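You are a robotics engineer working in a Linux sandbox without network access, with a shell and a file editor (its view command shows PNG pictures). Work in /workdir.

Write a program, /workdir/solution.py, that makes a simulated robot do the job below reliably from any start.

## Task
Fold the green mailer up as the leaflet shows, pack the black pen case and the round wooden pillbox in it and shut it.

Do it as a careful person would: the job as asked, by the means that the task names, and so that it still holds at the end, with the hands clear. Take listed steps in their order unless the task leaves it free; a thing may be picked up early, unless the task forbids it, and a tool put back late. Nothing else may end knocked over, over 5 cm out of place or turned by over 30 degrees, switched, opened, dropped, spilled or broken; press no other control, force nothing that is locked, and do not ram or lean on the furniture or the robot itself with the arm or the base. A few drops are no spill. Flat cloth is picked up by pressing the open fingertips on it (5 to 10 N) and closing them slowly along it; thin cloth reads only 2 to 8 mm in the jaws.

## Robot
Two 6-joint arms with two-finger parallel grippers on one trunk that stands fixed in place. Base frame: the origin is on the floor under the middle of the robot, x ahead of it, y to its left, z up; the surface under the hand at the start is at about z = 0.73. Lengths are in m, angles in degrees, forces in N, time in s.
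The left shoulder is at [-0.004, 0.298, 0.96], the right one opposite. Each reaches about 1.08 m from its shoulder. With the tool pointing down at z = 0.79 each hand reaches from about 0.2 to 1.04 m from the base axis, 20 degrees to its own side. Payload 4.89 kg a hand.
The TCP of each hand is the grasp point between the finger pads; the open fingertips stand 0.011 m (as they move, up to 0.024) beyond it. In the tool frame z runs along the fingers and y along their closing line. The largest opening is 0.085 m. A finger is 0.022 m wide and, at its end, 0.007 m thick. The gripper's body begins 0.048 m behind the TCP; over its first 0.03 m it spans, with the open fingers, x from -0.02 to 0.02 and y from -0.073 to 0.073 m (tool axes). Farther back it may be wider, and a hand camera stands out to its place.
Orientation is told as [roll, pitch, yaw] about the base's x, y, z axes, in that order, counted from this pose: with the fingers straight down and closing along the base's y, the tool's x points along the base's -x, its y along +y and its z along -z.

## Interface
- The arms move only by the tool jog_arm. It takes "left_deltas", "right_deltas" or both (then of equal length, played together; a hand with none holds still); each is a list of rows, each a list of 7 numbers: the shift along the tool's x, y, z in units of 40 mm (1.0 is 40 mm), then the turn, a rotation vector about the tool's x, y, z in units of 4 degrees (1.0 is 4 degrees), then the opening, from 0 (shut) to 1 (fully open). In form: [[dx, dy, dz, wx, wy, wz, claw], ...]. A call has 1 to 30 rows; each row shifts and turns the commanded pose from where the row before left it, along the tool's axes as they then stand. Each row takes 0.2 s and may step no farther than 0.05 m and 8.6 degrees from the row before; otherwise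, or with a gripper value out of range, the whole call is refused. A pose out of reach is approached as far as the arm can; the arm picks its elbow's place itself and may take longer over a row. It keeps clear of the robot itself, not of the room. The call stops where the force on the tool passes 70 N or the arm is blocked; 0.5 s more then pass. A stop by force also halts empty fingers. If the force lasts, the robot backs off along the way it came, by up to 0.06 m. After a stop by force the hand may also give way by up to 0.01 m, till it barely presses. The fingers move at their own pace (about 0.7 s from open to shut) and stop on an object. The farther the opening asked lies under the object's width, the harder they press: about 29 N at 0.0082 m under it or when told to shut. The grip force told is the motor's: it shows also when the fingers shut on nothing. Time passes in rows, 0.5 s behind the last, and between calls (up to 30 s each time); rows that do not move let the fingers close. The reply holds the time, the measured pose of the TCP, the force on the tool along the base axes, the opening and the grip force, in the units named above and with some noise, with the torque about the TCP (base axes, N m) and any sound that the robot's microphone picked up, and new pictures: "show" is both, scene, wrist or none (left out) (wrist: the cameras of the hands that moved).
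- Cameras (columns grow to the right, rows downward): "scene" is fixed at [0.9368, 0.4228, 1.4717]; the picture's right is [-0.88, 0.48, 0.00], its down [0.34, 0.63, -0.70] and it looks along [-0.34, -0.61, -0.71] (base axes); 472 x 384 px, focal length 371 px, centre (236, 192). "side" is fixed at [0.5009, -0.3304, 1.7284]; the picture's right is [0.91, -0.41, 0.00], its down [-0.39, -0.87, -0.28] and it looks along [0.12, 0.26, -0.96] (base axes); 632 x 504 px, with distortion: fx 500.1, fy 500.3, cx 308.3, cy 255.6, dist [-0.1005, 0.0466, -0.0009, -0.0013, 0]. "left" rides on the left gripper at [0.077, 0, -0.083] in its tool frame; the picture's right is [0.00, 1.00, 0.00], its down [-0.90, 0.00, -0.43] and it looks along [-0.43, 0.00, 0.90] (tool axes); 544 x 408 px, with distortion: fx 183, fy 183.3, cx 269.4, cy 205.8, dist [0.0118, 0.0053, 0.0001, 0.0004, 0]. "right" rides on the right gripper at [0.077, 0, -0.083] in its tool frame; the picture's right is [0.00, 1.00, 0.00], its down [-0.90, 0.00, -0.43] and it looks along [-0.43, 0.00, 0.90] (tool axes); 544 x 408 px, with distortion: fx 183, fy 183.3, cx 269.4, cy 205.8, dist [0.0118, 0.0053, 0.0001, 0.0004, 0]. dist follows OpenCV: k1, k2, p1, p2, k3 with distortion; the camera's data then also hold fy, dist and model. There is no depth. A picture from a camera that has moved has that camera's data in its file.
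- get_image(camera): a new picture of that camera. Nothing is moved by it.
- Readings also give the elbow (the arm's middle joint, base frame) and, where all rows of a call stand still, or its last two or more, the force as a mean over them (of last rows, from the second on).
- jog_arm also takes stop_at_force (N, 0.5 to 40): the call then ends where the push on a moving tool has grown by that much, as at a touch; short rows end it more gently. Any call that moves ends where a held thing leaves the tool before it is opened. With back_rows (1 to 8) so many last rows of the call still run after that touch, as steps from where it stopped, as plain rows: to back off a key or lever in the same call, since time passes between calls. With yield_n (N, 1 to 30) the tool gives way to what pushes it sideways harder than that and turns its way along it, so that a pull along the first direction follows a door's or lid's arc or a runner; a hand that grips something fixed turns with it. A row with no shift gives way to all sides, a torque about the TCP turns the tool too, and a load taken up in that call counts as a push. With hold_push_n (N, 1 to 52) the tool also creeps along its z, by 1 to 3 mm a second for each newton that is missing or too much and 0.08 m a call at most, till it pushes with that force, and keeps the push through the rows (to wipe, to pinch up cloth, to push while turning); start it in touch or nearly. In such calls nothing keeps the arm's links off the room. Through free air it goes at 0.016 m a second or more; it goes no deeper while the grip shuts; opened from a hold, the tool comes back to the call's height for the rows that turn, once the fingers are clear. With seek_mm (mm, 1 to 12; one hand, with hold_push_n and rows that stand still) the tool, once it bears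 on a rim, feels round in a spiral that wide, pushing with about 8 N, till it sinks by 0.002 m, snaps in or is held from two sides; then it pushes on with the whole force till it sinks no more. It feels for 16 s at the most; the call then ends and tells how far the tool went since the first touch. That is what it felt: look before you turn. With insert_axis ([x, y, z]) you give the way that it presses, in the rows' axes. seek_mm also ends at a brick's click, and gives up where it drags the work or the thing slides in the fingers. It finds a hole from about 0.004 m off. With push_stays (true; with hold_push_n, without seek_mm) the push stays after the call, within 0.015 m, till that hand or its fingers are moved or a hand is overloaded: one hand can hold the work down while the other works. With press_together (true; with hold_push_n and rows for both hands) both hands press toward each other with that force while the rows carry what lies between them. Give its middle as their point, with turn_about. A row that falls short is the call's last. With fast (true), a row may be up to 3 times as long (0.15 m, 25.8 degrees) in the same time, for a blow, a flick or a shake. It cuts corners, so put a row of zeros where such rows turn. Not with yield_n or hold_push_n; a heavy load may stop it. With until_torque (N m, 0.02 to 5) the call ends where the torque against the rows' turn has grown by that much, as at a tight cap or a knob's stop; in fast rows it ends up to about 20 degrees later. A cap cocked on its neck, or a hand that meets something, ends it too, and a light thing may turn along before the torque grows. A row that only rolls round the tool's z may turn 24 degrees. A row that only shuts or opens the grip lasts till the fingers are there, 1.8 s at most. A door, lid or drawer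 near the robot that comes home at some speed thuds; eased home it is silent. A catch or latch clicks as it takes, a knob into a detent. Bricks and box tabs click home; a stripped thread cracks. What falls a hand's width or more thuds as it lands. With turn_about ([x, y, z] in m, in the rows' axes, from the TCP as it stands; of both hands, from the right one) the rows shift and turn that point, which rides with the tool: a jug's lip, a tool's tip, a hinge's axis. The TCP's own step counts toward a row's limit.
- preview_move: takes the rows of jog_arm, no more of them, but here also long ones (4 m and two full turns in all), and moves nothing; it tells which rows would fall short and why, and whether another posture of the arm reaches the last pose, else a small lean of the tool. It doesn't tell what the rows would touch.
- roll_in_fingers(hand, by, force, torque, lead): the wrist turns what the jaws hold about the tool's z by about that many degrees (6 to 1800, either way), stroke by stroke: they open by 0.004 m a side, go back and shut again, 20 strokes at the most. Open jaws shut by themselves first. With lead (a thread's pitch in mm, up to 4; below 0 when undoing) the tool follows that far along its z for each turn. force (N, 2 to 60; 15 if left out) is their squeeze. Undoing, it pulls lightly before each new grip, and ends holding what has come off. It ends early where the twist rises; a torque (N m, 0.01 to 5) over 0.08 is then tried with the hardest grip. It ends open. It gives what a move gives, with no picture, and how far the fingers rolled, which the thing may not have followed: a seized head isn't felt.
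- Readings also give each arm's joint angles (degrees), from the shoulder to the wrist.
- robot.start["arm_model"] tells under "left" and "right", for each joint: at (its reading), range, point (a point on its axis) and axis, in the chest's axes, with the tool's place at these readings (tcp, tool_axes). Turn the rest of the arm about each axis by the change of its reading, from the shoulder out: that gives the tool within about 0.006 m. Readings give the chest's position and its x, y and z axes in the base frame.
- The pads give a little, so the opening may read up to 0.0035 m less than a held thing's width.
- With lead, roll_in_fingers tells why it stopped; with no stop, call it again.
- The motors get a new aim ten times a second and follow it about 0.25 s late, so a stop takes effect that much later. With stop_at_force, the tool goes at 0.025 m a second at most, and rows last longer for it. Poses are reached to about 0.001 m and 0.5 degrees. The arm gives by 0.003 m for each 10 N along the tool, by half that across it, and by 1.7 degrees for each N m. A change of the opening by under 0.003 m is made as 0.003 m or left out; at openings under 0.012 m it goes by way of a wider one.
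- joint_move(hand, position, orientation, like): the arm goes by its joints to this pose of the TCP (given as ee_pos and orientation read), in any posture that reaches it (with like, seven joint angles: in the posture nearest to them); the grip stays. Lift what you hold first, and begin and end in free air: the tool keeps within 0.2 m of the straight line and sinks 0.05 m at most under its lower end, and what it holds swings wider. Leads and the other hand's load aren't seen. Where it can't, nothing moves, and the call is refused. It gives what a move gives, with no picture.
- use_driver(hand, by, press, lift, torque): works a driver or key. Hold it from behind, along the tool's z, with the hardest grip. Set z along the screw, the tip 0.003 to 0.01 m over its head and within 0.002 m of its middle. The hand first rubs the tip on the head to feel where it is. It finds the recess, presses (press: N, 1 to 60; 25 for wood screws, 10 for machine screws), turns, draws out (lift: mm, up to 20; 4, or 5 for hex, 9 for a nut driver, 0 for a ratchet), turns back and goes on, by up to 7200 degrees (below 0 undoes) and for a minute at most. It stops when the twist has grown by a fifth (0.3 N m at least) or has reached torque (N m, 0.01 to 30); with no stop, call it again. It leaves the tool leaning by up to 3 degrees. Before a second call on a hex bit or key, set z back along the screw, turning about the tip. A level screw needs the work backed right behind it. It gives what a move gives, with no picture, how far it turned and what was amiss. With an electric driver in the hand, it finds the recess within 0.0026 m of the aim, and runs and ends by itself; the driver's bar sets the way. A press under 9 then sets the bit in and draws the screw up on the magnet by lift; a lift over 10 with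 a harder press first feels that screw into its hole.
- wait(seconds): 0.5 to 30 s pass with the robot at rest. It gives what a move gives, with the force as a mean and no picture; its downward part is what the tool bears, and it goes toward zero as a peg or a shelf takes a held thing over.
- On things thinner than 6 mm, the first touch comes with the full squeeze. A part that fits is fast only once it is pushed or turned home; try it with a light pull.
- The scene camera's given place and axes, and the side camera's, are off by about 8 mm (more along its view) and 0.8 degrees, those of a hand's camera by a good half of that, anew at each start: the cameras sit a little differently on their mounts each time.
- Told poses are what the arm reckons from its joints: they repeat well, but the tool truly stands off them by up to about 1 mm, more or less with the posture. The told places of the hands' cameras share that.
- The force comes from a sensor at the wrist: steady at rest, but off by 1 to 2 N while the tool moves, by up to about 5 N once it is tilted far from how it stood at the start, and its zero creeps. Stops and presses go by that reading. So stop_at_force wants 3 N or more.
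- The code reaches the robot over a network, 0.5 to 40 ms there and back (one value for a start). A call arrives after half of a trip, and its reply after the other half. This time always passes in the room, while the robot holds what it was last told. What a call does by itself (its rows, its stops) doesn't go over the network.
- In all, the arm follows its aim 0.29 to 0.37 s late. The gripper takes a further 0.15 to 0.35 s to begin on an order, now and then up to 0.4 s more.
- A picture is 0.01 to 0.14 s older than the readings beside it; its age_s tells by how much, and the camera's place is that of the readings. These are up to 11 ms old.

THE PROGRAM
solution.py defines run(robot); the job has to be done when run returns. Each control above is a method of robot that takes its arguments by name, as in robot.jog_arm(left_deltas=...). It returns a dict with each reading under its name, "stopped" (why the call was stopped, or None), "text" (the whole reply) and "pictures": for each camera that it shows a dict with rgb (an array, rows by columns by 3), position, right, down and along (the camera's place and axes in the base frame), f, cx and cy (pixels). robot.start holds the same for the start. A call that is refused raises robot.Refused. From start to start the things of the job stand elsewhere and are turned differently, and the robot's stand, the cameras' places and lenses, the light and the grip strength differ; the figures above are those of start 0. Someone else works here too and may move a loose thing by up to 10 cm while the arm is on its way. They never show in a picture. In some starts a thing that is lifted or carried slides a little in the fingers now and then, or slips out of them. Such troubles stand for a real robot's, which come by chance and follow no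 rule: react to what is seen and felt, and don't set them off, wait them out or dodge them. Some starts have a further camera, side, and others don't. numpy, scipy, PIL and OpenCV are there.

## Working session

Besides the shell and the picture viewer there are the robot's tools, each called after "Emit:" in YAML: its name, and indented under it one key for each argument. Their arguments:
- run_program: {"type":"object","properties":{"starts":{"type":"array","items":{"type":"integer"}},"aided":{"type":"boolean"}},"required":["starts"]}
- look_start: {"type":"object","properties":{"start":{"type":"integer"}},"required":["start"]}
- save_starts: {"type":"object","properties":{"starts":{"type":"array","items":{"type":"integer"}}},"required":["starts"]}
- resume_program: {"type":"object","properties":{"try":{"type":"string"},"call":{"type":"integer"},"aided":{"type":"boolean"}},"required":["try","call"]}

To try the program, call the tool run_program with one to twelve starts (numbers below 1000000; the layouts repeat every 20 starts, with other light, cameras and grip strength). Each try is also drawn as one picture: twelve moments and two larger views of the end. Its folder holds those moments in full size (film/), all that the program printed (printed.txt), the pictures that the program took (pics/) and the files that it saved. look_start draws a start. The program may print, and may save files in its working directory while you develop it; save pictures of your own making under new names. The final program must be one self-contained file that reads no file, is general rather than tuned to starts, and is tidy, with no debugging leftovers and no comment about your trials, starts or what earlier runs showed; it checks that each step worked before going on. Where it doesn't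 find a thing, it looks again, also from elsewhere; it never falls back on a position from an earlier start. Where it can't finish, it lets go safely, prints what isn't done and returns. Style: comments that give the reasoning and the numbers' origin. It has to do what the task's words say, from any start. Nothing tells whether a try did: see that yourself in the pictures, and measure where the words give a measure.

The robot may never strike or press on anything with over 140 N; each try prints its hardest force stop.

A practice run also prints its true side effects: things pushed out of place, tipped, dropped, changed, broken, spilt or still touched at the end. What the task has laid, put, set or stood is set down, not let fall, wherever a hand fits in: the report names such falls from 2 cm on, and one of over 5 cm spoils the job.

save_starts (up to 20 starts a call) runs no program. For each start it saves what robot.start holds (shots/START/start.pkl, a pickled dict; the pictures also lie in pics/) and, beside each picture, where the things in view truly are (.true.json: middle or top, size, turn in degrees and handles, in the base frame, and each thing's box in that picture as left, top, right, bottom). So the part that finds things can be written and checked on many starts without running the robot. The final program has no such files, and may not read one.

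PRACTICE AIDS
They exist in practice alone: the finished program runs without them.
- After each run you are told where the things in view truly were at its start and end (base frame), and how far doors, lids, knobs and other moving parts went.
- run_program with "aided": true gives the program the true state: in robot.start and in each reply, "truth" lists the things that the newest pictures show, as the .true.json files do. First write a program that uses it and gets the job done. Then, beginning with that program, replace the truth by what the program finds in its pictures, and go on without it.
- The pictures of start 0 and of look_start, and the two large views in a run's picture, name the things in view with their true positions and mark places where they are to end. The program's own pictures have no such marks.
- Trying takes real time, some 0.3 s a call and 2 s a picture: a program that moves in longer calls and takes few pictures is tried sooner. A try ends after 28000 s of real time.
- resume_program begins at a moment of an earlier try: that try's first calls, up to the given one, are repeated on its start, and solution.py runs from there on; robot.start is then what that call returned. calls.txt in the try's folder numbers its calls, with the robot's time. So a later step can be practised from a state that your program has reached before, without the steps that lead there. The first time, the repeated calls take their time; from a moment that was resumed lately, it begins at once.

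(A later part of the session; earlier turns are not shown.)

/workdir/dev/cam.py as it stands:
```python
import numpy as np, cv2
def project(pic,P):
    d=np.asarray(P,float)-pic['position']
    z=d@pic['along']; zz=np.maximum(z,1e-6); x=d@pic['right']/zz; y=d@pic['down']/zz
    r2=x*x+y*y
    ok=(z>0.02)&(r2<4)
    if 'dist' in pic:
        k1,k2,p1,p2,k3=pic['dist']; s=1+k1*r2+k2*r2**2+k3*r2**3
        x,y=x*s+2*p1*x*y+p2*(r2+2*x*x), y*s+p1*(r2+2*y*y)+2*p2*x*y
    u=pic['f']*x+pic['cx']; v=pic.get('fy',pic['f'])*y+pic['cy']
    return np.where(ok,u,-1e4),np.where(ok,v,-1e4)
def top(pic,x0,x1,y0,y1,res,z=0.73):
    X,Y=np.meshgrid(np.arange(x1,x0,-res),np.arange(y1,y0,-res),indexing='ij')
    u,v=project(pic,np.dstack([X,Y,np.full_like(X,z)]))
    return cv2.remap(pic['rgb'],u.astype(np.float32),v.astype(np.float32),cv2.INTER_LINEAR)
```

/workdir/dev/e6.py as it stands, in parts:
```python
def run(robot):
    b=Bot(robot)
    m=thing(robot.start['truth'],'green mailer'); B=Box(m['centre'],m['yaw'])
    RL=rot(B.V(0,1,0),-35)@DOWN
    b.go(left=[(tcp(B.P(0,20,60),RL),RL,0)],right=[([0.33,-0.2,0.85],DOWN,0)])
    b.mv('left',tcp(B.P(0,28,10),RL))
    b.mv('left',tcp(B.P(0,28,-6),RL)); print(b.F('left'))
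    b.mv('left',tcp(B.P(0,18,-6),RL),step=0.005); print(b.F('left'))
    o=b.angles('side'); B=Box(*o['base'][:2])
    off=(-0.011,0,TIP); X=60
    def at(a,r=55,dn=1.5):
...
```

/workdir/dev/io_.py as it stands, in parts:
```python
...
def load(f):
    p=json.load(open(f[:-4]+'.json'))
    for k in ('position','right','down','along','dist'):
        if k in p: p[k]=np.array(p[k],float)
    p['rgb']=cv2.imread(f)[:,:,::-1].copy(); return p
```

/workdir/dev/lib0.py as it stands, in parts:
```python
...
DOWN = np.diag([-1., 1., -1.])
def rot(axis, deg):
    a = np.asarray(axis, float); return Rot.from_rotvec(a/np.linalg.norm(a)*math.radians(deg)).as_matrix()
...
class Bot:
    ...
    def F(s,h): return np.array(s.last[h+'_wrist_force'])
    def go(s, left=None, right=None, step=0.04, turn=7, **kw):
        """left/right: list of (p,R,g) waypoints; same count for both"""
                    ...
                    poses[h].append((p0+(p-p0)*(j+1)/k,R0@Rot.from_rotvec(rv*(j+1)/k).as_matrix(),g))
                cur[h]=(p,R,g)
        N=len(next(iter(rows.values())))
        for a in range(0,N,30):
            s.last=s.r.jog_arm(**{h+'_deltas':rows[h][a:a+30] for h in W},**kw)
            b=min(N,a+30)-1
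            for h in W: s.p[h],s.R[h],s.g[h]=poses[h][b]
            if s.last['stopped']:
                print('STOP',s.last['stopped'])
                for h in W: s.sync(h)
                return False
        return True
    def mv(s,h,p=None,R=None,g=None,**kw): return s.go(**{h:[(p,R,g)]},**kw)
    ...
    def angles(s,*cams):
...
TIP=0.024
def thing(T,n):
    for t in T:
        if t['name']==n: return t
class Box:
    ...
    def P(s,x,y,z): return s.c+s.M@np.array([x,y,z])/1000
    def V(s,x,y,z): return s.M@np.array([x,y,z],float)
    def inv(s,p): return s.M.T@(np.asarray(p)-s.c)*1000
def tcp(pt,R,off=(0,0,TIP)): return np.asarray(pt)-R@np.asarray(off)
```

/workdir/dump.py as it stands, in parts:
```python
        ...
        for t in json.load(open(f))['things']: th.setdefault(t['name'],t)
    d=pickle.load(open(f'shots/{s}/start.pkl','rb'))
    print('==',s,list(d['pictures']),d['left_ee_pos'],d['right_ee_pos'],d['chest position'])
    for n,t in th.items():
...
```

View /workdir/a.png

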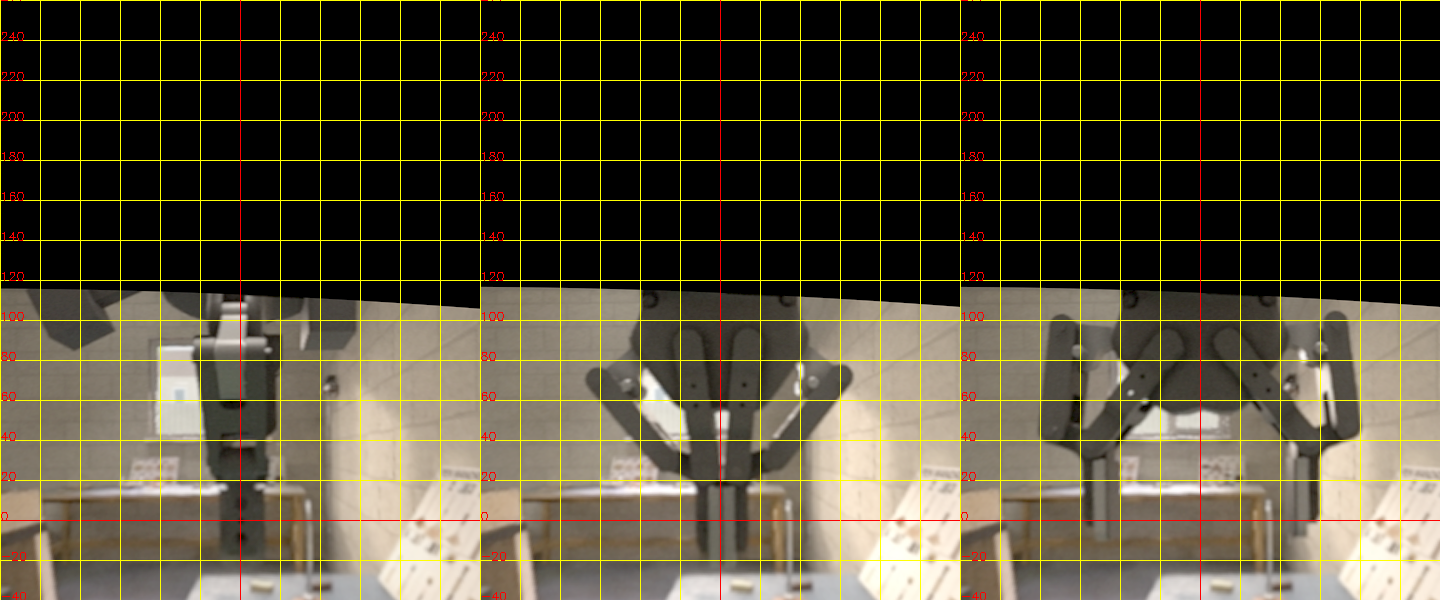

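```bash
cd /workdir
python3 - <<'E'
import sys,glob,json,pickle; sys.path.insert(0,'dev')
from cam import *; from io_ import *
res=0.0005
Y,X=np.meshgrid(np.arange(0.31,-0.14,-res),np.arange(-0.25,0.25,res),indexing='ij')
def rect(p,c,yaw):
    a=np.radians(yaw)
    u,v=project(p,np.dstack([c[0]+X*np.cos(a)-Y*np.sin(a),c[1]+X*np.sin(a)+Y*np.cos(a),np.full_like(X,0.732)]))
    return cv2.remap(p['rgb'],u.astype(np.float32),v.astype(np.float32),cv2.INTER_CUBIC)
def green(im):
    f=im.astype(np.float32); return np.clip(((f[...,1]-np.maximum(f[...,0],f[...,2]))/(f.sum(2)+20)-0.0)*8,0,1)
ims=[]
for s,c in ((9,'side'),(8,'side'),(15,'side'),(12,'side'),(11,'side'),(17,'side'),(14,'side'),(13,'side'),(4,'side'),(19,'side'),(10,'side'),(5,'side'),(7,'side'),(3,'side'),(1,'side')):
    d=pickle.load(open(f'shots/{s}/start.pkl','rb')); T=json.load(open(f'shots/{s}/pics/000_{c}.true.json'))['things']
    m=[t for t in T if t['name']=='green mailer'][0]
    ims.append(rect(d['pictures'][c],m['centre'],m['yaw']))
ref=green(ims[0]); out=[];Ws=[]
for im in ims:
    W=np.eye(3,dtype=np.float32)
    for bl in (15,5,2):
        _,W=cv2.findTransformECC(cv2.GaussianBlur(ref,(0,0),bl),cv2.GaussianBlur(green(im),(0,0),bl),W,cv2.MOTION_HOMOGRAPHY,(3,50,1e-5),None,1)
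    Ws.append(W)
Wm=np.mean(Ws,0)
for im,W in zip(ims,Ws):
    o=cv2.warpPerspective(im,W@np.linalg.inv(Wm),im.shape[1::-1],flags=cv2.INTER_CUBIC|cv2.WARP_INVERSE_MAP).astype(np.float32)
    out.append(o/o[450:600,400:600,1].mean()*130)
m=np.clip(np.median(out,0),0,255).astype(np.uint8); cv2.imwrite('dev/blank_mean.png',m[:,:,::-1])
m=cv2.resize(m,None,fx=1.6,fy=1.6,interpolation=cv2.INTER_CUBIC); g=m.copy()
for x in range(-240,241,20): cv2.line(g,(int((x+250)*3.2),0),(int((x+250)*3.2),2000),(255,255,0),1); cv2.putText(m,str(x),(int((x+250)*3.2)-12,12),0,.4,(255,255,255))
for y in range(-120,301,20): cv2.line(g,(0,int((310-y)*3.2)),(2000,int((310-y)*3.2)),(255,255,0),1); cv2.putText(m,str(y),(0,int((310-y)*3.2)),0,.4,(255,255,255))
cv2.imwrite('a.png',cv2.addWeighted(m,.8,g,.2,0)[:,:,::-1])
E
```

```text
(no output)
```

View /workdir/a.png

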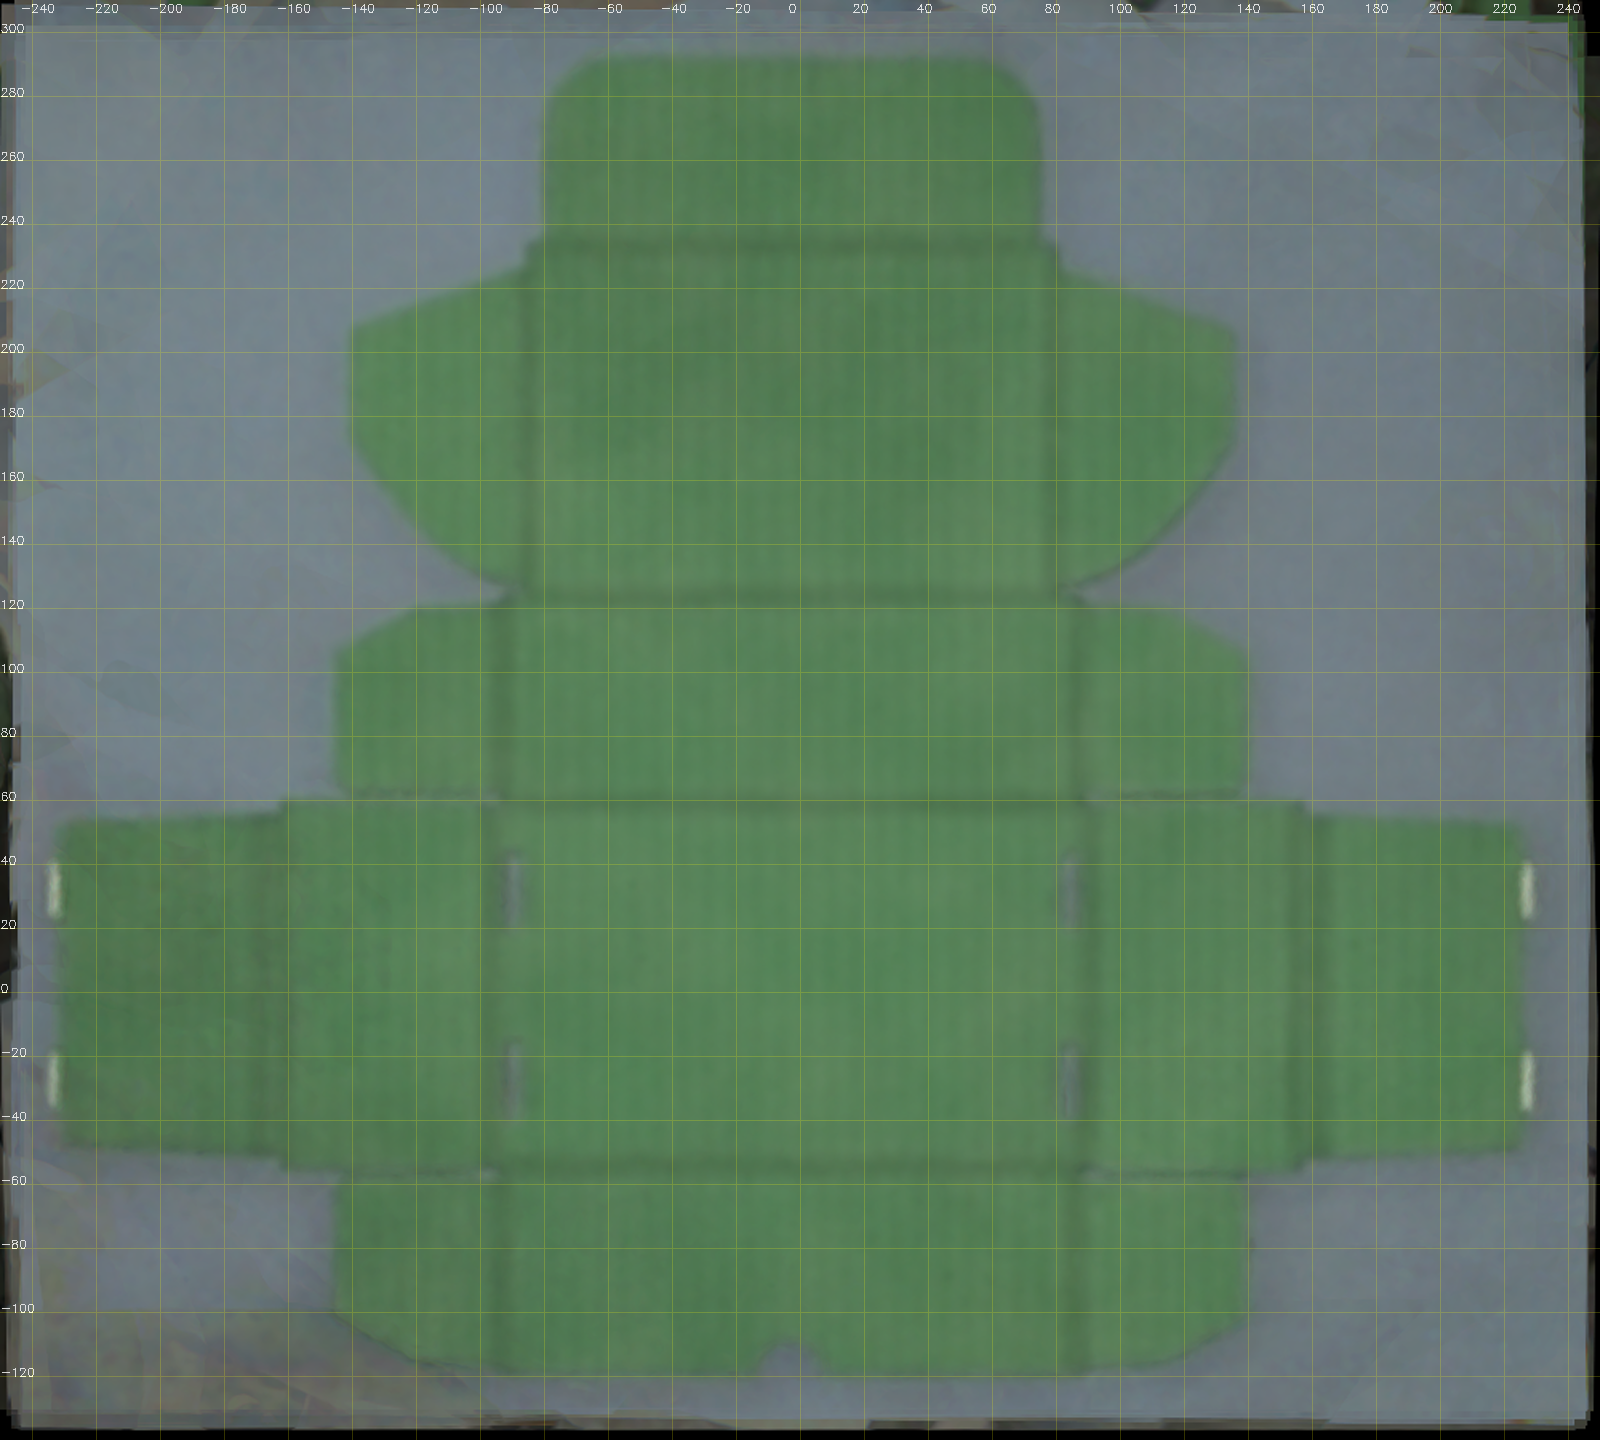

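```bash
cd /workdir
cd dev; cat > e7.py <<'E'
def run(robot):
    b=Bot(robot)
    m=thing(robot.start['truth'],'green mailer'); B=Box(m['centre'],m['yaw'])
    RL=rot(B.V(0,1,0),-25)@DOWN
    R=rot(B.V(0,0,1),90)@B.M@rot([0,0,1],90)@DOWN   # camera to the right
    R=rot(B.V(0,1,0),-3)@R
    print(B.M.T@R)
    off=(-0.011,0,TIP)
    b.go(left=[(tcp(B.P(0,10,60),RL),RL,0)],right=[(tcp(B.P(240,10,80),R,off),R,0)])
    b.go(left=[(tcp(B.P(0,10,10),RL),RL,0)],right=[(tcp(B.P(240,10,10),R,off),R,0)])
    b.mv('left',tcp(B.P(0,10,-6),RL)); print(b.F('left'))
    b.mv('right',tcp(B.P(240,10,0),R,off),R); print(b.F('right'))
    b.mv('right',tcp(B.P(215,10,0),R,off),R,stop_at_force=4,step=0.003); e=B.inv(b.p['right']+R@off); print(e,b.F('right'))
    b.mv('right',tcp(B.P(e[0]-2,10,0),R,off),R); print(b.F('right'))
    r=e[0]-93.3
    for a,d in ((1,2.2),(3,2.5),(6,2.8),(10,3),(15,3.2),(20,3.5),(30,4),(40,5)):
        b.mv('right',tcp(B.P(93.3+(r-d)*math.cos(math.radians(a)),10,(r-d)*math.sin(math.radians(a))),R,off),R,step=0.008); print(a,B.M.T@b.F('right'),B.M.T@b.F('left')); b.angles('right')
    b.mv('right',b.p['right']+B.V(0.04,0,0));b.angles('right')
E
cat lib0.py e7.py > ../solution.py
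```

```text
(no output)
```

Emit:
run_program:
  starts: [13]
  aided: true

```text
start 13: the program ran to its end; ended at 18 s after 24 calls; force stops 0; side effects: order box is still touched; picture: runs/012_start13/film.png
truly, at the start (base frame, m): green mailer middle [0.545, -0.043, 0.731], turned -90.0 degrees; black pen case middle [0.693, -0.341, 0.739], turned -120.0 degrees; green mailer inside top [0.549, -0.043, 0.733], turned -90.0 degrees; round wooden pillbox middle [0.553, -0.364, 0.74], turned -63.0 degrees; green mailer left back ear middle [0.634, 0.071, 0.731], turned to 0.0 degrees (shut 90.0, open 0.0); green mailer left lid wing middle [0.723, 0.062, 0.731], turned to 0.0 degrees (shut 90.0, open 0.0); green mailer back wall middle [0.635, -0.044, 0.731], turned to -0.0 degrees (shut 90.0, open 0.0); green mailer left outer wall middle [0.546, 0.083, 0.731], turned to -0.0 degrees (shut 90.0, open 0.0); green mailer lid middle [0.722, -0.044, 0.731], turned to -0.0 degrees (shut 90.0, open 0.0); green mailer left wall top middle [0.546, 0.119, 0.731], turned to 0.0 degrees (shut 90.0, open 0.0); green mailer left inner wall middle [0.547, 0.154, 0.731], turned to 0.0 degrees (shut 90.0, open 0.0); green mailer right inner wall middle [0.544, -0.24, 0.731], turned to 0.0 degrees (shut 90.0, open 0.0); green mailer tuck flap middle [0.806, -0.045, 0.731], turned to -0.0 degrees (shut 90.0, open 0.0); green mailer left front ear middle [0.459, 0.072, 0.731], turned to -0.0 degrees (shut 90.0, open 0.0); green mailer right wall top middle [0.544, -0.205, 0.731], turned to 0.0 degrees (shut 90.0, open 0.0); green mailer right back ear middle [0.632, -0.159, 0.731], turned to 0.0 degrees (shut 90.0, open 0.0)
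truly, at the end (base frame, m): green mailer middle [0.546, -0.041, 0.731], turned -90.0 degrees; black pen case middle [0.693, -0.341, 0.739], turned -120.0 degrees; green mailer inside top [0.55, -0.041, 0.733], turned -90.0 degrees; round wooden pillbox middle [0.553, -0.364, 0.74], turned -63.0 degrees; green mailer back wall middle [0.635, -0.042, 0.731], turned to -0.0 degrees (shut 90.0, open 0.0); green mailer front wall middle [0.457, -0.041, 0.732], turned to 0.0 degrees (shut 90.0, open 0.0); green mailer right inner wall middle [0.545, -0.239, 0.733], turned to 1.2 degrees (shut 90.0, open 0.0); green mailer left outer wall middle [0.547, 0.085, 0.732], turned to 0.0 degrees (shut 90.0, open 0.0); green mailer right wall top middle [0.545, -0.203, 0.732], turned to 1.0 degrees (shut 90.0, open 0.0); green mailer left back ear middle [0.634, 0.073, 0.732], turned to 0.0 degrees (shut 90.0, open 0.0); green mailer right outer wall middle [0.545, -0.167, 0.732], turned to 0.1 degrees (shut 90.0, open 0.0); green mailer left front ear middle [0.459, 0.074, 0.732], turned to 0.0 degrees (shut 90.0, open 0.0); green mailer right back ear middle [0.633, -0.157, 0.732], turned to 0.0 degrees (shut 90.0, open 0.0); green mailer left wall top middle [0.547, 0.12, 0.732], turned to -0.0 degrees (shut 90.0, open 0.0); green mailer right front ear middle [0.458, -0.156, 0.732], turned to 0.0 degrees (shut 90.0, open 0.0); green mailer lid middle [0.722, -0.042, 0.731], turned to 0.0 degrees (shut 90.0, open 0.0)
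truly, parts that move: green mailer left back ear turns from 90 (shut) to 0 (open) degrees: 0 at the start, 0 to 0 on the way, 0 at the end; green mailer left lid wing turns from 90 (shut) to 0 (open) degrees: 0 at the start, 0 to 0 on the way, 0 at the end; green mailer back wall turns from 90 (shut) to 0 (open) degrees: -0 at the start, -0 to -0 on the way, -0 at the end; green mailer left outer wall turns from 90 (shut) to 0 (open) degrees: -0 at the start, -0 to -0 on the way, 0 at the end; green mailer lid turns from 90 (shut) to 0 (open) degrees: -0 at the start, -0 to -0 on the way, 0 at the end; green mailer left wall top turns from 90 (shut) to 0 (open) degrees: 0 at the start, 0 to 0 on the way, -0 at the end; green mailer left inner wall turns from 90 (shut) to 0 (open) degrees: 0 at the start, 0 to 0 on the way, 0 at the end; green mailer right inner wall turns from 90 (shut) to 0 (open) degrees: 0 at the start, 0 to 1.7 on the way, 1.2 at the end
[[ 0.9986 -0.      0.0523]
 [-0.     -1.      0.    ]
 [ 0.0523 -0.     -0.9986]]
[-4.9  3.  22.2]
[-0.3  0.  -0.1]
STOP stopped in row 7 (right hand): the force on the tool changed by as much as was asked; the commanded pose now lies on the row's line, as far along as the tool got
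[228.0711   9.5     -0.1428] [-0.6  0.  -0.2]
[-0.5 -2.9 -0.7]
1 [ 2.5 -0.1 -0.2] [-1.2  0.1  2.9]
{'base': ([0.546, -0.042, 0.731], -90.0, 0), 'right outer wall': 0.7}
3 [ 2.9 -0.3 -0.5] [-1.3  0.   3.2]
{'base': ([0.546, -0.042, 0.731], -90.0, 0), 'right inner wall': 0.9, 'right outer wall': 1.7, 'right wall top': 1.0}
6 [ 2.6 -1.2 -1.1] [-1.5  0.3  3.5]
{'base': ([0.546, -0.041, 0.731], -90.0, 0), 'right inner wall': 1.7, 'right outer wall': 3.5, 'right wall top': 2.0}
10 [ 0.1 -0.3 -0.7] [-0.5  0.3  3.2]
{'base': ([0.546, -0.041, 0.731], -90.0, 0), 'right inner wall': 1.2, 'right wall top': 1.0}
15 [ 0.1  0.1 -0.5] [-0.6  0.   3.5]
{'base': ([0.546, -0.041, 0.731], -90.0, 0), 'right inner wall': 1.2, 'right wall top': 1.0}
20 [ 0.2 -0.1 -1. ] [-0.8  0.2  3.3]
{'base': ([0.546, -0.041, 0.731], -90.0, 0), 'right inner wall': 1.2, 'right wall top': 1.0}
30 [-0.4 -0.3 -0.5] [-0.8  0.4  2.9]
{'base': ([0.546, -0.041, 0.731], -90.0, 0), 'right inner wall': 1.2, 'right wall top': 1.0}
40 [ 0.1 -0.4 -0.4] [-0.6  0.5  3.4]
{'base': ([0.546, -0.041, 0.731], -90.0, 0), 'right inner wall': 1.2, 'right wall top': 1.0}
{'base': ([0.546, -0.041, 0.731], -90.0, 0), 'right inner wall': 1.2, 'right wall top': 1.0}
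```

```bash
cd /workdir
cd dev; python3 - <<'E'
s=open('e7.py').read()
s=s.replace("    b.mv('right',tcp(B.P(e[0]-2,10,0),R,off),R); print(b.F('right'))","    b.mv('left',tcp(B.P(0,10,-6),RL)); print(b.F('left'))\n    b.mv('right',tcp(B.P(e[0]-2,10,0),R,off),R); print(b.F('right'))")
s=s.replace("((1,2.2),(3,2.5),(6,2.8),(10,3),(15,3.2),(20,3.5),(30,4),(40,5))","((1,2.5),(3,2.7),(6,3),(10,3.3),(15,3.7),(20,4.2),(30,5),(40,6))")
open('e7.py','w').write(s)
E
cat lib0.py e7.py > ../solution.py
```

```text
(no output)
```

Emit:
run_program:
  starts: [13]
  aided: true

```text
start 13: the program ran to its end; ended at 18 s after 25 calls; force stops 0; side effects: order box is still touched; picture: runs/013_start13/film.png
truly, at the start (base frame, m): green mailer middle [0.545, -0.043, 0.731], turned -90.0 degrees; black pen case middle [0.693, -0.341, 0.739], turned -120.0 degrees; green mailer inside top [0.549, -0.043, 0.733], turned -90.0 degrees; round wooden pillbox middle [0.553, -0.364, 0.74], turned -63.0 degrees; green mailer left back ear middle [0.634, 0.071, 0.731], turned to 0.0 degrees (shut 90.0, open 0.0); green mailer left lid wing middle [0.723, 0.062, 0.731], turned to 0.0 degrees (shut 90.0, open 0.0); green mailer back wall middle [0.635, -0.044, 0.731], turned to -0.0 degrees (shut 90.0, open 0.0); green mailer left outer wall middle [0.546, 0.083, 0.731], turned to -0.0 degrees (shut 90.0, open 0.0); green mailer lid middle [0.722, -0.044, 0.731], turned to -0.0 degrees (shut 90.0, open 0.0); green mailer left wall top middle [0.546, 0.119, 0.731], turned to 0.0 degrees (shut 90.0, open 0.0); green mailer left inner wall middle [0.547, 0.154, 0.731], turned to 0.0 degrees (shut 90.0, open 0.0); green mailer right inner wall middle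 [0.544, -0.24, 0.731], turned to 0.0 degrees (shut 90.0, open 0.0); green mailer tuck flap middle [0.806, -0.045, 0.731], turned to -0.0 degrees (shut 90.0, open 0.0); green mailer left front ear middle [0.459, 0.072, 0.731], turned to -0.0 degrees (shut 90.0, open 0.0); green mailer right wall top middle [0.544, -0.205, 0.731], turned to 0.0 degrees (shut 90.0, open 0.0); green mailer right back ear middle [0.632, -0.159, 0.731], turned to 0.0 degrees (shut 90.0, open 0.0)
truly, at the end (base frame, m): green mailer middle [0.546, -0.041, 0.731], turned -90.0 degrees; black pen case middle [0.693, -0.341, 0.739], turned -120.0 degrees; green mailer inside top [0.55, -0.041, 0.733], turned -90.0 degrees; round wooden pillbox middle [0.553, -0.364, 0.74], turned -63.0 degrees; green mailer back wall middle [0.635, -0.042, 0.731], turned to -0.0 degrees (shut 90.0, open 0.0); green mailer front wall middle [0.457, -0.041, 0.732], turned to 0.0 degrees (shut 90.0, open 0.0); green mailer right inner wall middle [0.545, -0.238, 0.733], turned to 1.1 degrees (shut 90.0, open 0.0); green mailer left outer wall middle [0.546, 0.085, 0.732], turned to 0.0 degrees (shut 90.0, open 0.0); green mailer right wall top middle [0.545, -0.203, 0.732], turned to 1.0 degrees (shut 90.0, open 0.0); green mailer left back ear middle [0.634, 0.073, 0.732], turned to 0.0 degrees (shut 90.0, open 0.0); green mailer right outer wall middle [0.545, -0.167, 0.732], turned to 0.1 degrees (shut 90.0, open 0.0); green mailer left front ear middle [0.459, 0.074, 0.732], turned to 0.0 degrees (shut 90.0, open 0.0); green mailer right back ear middle [0.633, -0.157, 0.732], turned to 0.0 degrees (shut 90.0, open 0.0); green mailer left wall top middle [0.547, 0.121, 0.732], turned to -0.0 degrees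 (shut 90.0, open 0.0); green mailer right front ear middle [0.458, -0.156, 0.732], turned to 0.0 degrees (shut 90.0, open 0.0); green mailer lid middle [0.722, -0.042, 0.731], turned to 0.0 degrees (shut 90.0, open 0.0)
truly, parts that move: green mailer left back ear turns from 90 (shut) to 0 (open) degrees: 0 at the start, 0 to 0 on the way, 0 at the end; green mailer left lid wing turns from 90 (shut) to 0 (open) degrees: 0 at the start, 0 to 0 on the way, 0 at the end; green mailer back wall turns from 90 (shut) to 0 (open) degrees: -0 at the start, -0 to -0 on the way, -0 at the end; green mailer left outer wall turns from 90 (shut) to 0 (open) degrees: -0 at the start, -0 to -0 on the way, 0 at the end; green mailer lid turns from 90 (shut) to 0 (open) degrees: -0 at the start, -0 to -0 on the way, 0 at the end; green mailer left wall top turns from 90 (shut) to 0 (open) degrees: 0 at the start, 0 to 0 on the way, -0 at the end; green mailer left inner wall turns from 90 (shut) to 0 (open) degrees: 0 at the start, 0 to 0 on the way, 0 at the end; green mailer right inner wall turns from 90 (shut) to 0 (open) degrees: 0 at the start, 0 to 1.7 on the way, 1.1 at the end
[[ 0.9986 -0.      0.0523]
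 [-0.     -1.      0.    ]
 [ 0.0523 -0.     -0.9986]]
[-4.9  2.9 22.1]
[-0.1 -0.1 -0.4]
STOP stopped in row 7 (right hand): the force on the tool changed by as much as was asked; the commanded pose now lies on the row's line, as far along as the tool got
[228.1711   9.4     -0.7428] [-0.7  0.  -0.2]
[0.1 1.1 3.4]
[-0.6 -2.8 -0.1]
1 [ 2.4  0.6 -0.5] [-1.5  0.3  3.3]
{'base': ([0.546, -0.042, 0.731], -90.0, 0), 'right outer wall': 0.8}
3 [ 2.4 -1.  -0.4] [-2.  -0.2  3. ]
{'base': ([0.546, -0.041, 0.731], -90.0, 0), 'right inner wall': 0.9, 'right outer wall': 1.9, 'right wall top': 1.0}
6 [ 1.8 -0.3 -0.5] [-1.7  0.1  3.1]
{'base': ([0.546, -0.041, 0.731], -90.0, 0), 'right inner wall': 1.7, 'right outer wall': 3.7, 'right wall top': 2.0}
10 [-0.1  0.1 -1. ] [-1.3  0.2  2.9]
{'base': ([0.546, -0.041, 0.731], -90.0, 0), 'right inner wall': 1.1, 'right wall top': 1.0}
15 [-0.2 -0.3 -0.7] [-1.2  0.3  2.7]
{'base': ([0.546, -0.041, 0.731], -90.0, 0), 'right inner wall': 1.1, 'right wall top': 1.0}
20 [-0.  -0.5 -0.6] [-1.3  0.2  2.9]
{'base': ([0.546, -0.041, 0.731], -90.0, 0), 'right inner wall': 1.1, 'right wall top': 1.0}
30 [-0.1 -0.1 -0.8] [-1.1  0.2  3.2]
{'base': ([0.546, -0.041, 0.731], -90.0, 0), 'right inner wall': 1.1, 'right wall top': 1.0}
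40 [ 0.5 -0.5 -0.5] [-1.1  0.2  2.9]
{'base': ([0.546, -0.041, 0.731], -90.0, 0), 'right inner wall': 1.1, 'right wall top': 1.0}
{'base': ([0.546, -0.041, 0.731], -90.0, 0), 'right inner wall': 1.1, 'right wall top': 1.0}
```

```bash
cd /workdir/dev; sed -i "s/for h in W: s.sync(h)/for h in ('left','right'): s.sync(h)/; s/print('STOP',s.last\['stopped'\])/print('STOP',s.last['stopped'][:90])/" lib0.py; cat lib0.py e7.py > ../solution.py
```

```text
(no output)
```

Emit:
run_program:
  starts: [13]
  aided: true

```text
start 13: the program ran to its end; ended at 19 s after 25 calls; force stops 0; side effects: order box is still touched; picture: runs/014_start13/film.png
truly, at the start (base frame, m): green mailer middle [0.545, -0.043, 0.731], turned -90.0 degrees; black pen case middle [0.693, -0.341, 0.739], turned -120.0 degrees; green mailer inside top [0.549, -0.043, 0.733], turned -90.0 degrees; round wooden pillbox middle [0.553, -0.364, 0.74], turned -63.0 degrees; green mailer left back ear middle [0.634, 0.071, 0.731], turned to 0.0 degrees (shut 90.0, open 0.0); green mailer left lid wing middle [0.723, 0.062, 0.731], turned to 0.0 degrees (shut 90.0, open 0.0); green mailer back wall middle [0.635, -0.044, 0.731], turned to -0.0 degrees (shut 90.0, open 0.0); green mailer left outer wall middle [0.546, 0.083, 0.731], turned to -0.0 degrees (shut 90.0, open 0.0); green mailer lid middle [0.722, -0.044, 0.731], turned to -0.0 degrees (shut 90.0, open 0.0); green mailer left wall top middle [0.546, 0.119, 0.731], turned to 0.0 degrees (shut 90.0, open 0.0); green mailer left inner wall middle [0.547, 0.154, 0.731], turned to 0.0 degrees (shut 90.0, open 0.0); green mailer right inner wall middle [0.544, -0.24, 0.731], turned to 0.0 degrees (shut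 90.0, open 0.0); green mailer tuck flap middle [0.806, -0.045, 0.731], turned to -0.0 degrees (shut 90.0, open 0.0); green mailer left front ear middle [0.459, 0.072, 0.731], turned to -0.0 degrees (shut 90.0, open 0.0); green mailer right wall top middle [0.544, -0.205, 0.731], turned to 0.0 degrees (shut 90.0, open 0.0); green mailer right back ear middle [0.632, -0.159, 0.731], turned to 0.0 degrees (shut 90.0, open 0.0)
truly, at the end (base frame, m): green mailer middle [0.546, -0.043, 0.731], turned -90.0 degrees; black pen case middle [0.693, -0.341, 0.739], turned -120.0 degrees; green mailer inside top [0.55, -0.043, 0.733], turned -90.0 degrees; round wooden pillbox middle [0.553, -0.364, 0.74], turned -63.0 degrees; green mailer back wall middle [0.635, -0.044, 0.731], turned to 0.0 degrees (shut 90.0, open 0.0); green mailer front wall middle [0.457, -0.043, 0.732], turned to 0.0 degrees (shut 90.0, open 0.0); green mailer right inner wall middle [0.545, -0.241, 0.732], turned to 0.1 degrees (shut 90.0, open 0.0); green mailer left outer wall middle [0.547, 0.083, 0.732], turned to 0.0 degrees (shut 90.0, open 0.0); green mailer right wall top middle [0.545, -0.205, 0.732], turned to -0.1 degrees (shut 90.0, open 0.0); green mailer left back ear middle [0.634, 0.071, 0.732], turned to 0.0 degrees (shut 90.0, open 0.0); green mailer right outer wall middle [0.545, -0.169, 0.732], turned to 0.3 degrees (shut 90.0, open 0.0); green mailer left front ear middle [0.459, 0.072, 0.732], turned to 0.0 degrees (shut 90.0, open 0.0); green mailer right back ear middle [0.633, -0.159, 0.732], turned to 0.0 degrees (shut 90.0, open 0.0); green mailer left wall top middle [0.547, 0.118, 0.732], turned to -0.0 degrees (shut 90.0, open 0.0); green mailer right front ear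 middle [0.458, -0.158, 0.732], turned to 0.0 degrees (shut 90.0, open 0.0); green mailer lid middle [0.722, -0.045, 0.731], turned to -0.0 degrees (shut 90.0, open 0.0)
truly, parts that move: green mailer left back ear turns from 90 (shut) to 0 (open) degrees: 0 at the start, 0 to 0 on the way, 0 at the end; green mailer left lid wing turns from 90 (shut) to 0 (open) degrees: 0 at the start, 0 to 0 on the way, 0 at the end; green mailer back wall turns from 90 (shut) to 0 (open) degrees: -0 at the start, -0 to -0 on the way, 0 at the end; green mailer left outer wall turns from 90 (shut) to 0 (open) degrees: -0 at the start, -0 to -0 on the way, 0 at the end; green mailer lid turns from 90 (shut) to 0 (open) degrees: -0 at the start, -0 to -0 on the way, -0 at the end; green mailer left wall top turns from 90 (shut) to 0 (open) degrees: 0 at the start, 0 to 0 on the way, -0 at the end; green mailer left inner wall turns from 90 (shut) to 0 (open) degrees: 0 at the start, 0 to 0 on the way, 0 at the end; green mailer right inner wall turns from 90 (shut) to 0 (open) degrees: 0 at the start, 0 to 8.9 on the way, 0.1 at the end
[[ 0.9986 -0.      0.0523]
 [-0.     -1.      0.    ]
 [ 0.0523 -0.     -0.9986]]
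[-4.9  3.  22.2]
[-0.3  0.  -0.1]
STOP stopped in row 7 (right hand): the force on the tool changed by as much as was asked; the 
[228.0711   9.5     -0.1428] [-0.6  0.  -0.2]
[-6.5  3.3 25.4]
[-1.7 -5.5  1.1]
1 [ 7.5 -1.4 -0.2] [-3.3 -6.1 25.2]
{'base': ([0.546, -0.043, 0.731], -90.0, 0), 'right inner wall': 0.7, 'right wall top': 0.7}
3 [ 7.  -2.4 -0.4] [-3.5 -6.2 24.9]
{'base': ([0.546, -0.043, 0.731], -90.0, 0), 'right inner wall': 2.5, 'right wall top': 2.6}
6 [ 5.5 -2.   0.2] [-3.3 -6.3 24.9]
{'base': ([0.546, -0.043, 0.731], -90.0, 0), 'right inner wall': 3.9, 'right outer wall': 1.8, 'right wall top': 4.1}
10 [ 6.   0.1 -0.2] [-3.6 -6.3 25.3]
{'base': ([0.546, -0.043, 0.731], -90.0, 0), 'right inner wall': 7.1, 'right outer wall': 2.6, 'right wall top': 7.3}
15 [3.9 0.4 0.2] [-3.4 -6.1 25.3]
{'base': ([0.546, -0.043, 0.731], -90.0, 0), 'right inner wall': 8.9, 'right outer wall': 5.7, 'right wall top': 9.3}
20 [ 0.2 -0.5 -0.6] [-3.4 -6.2 25.4]
{'base': ([0.546, -0.043, 0.731], -90.0, 0)}
30 [ 0.3 -0.2 -0.8] [-3.1 -6.2 25. ]
{'base': ([0.546, -0.043, 0.731], -90.0, 0)}
40 [ 0.3 -0.4 -0.5] [-2.9 -5.7 25. ]
{'base': ([0.546, -0.043, 0.731], -90.0, 0)}
{'base': ([0.546, -0.043, 0.731], -90.0, 0)}
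```

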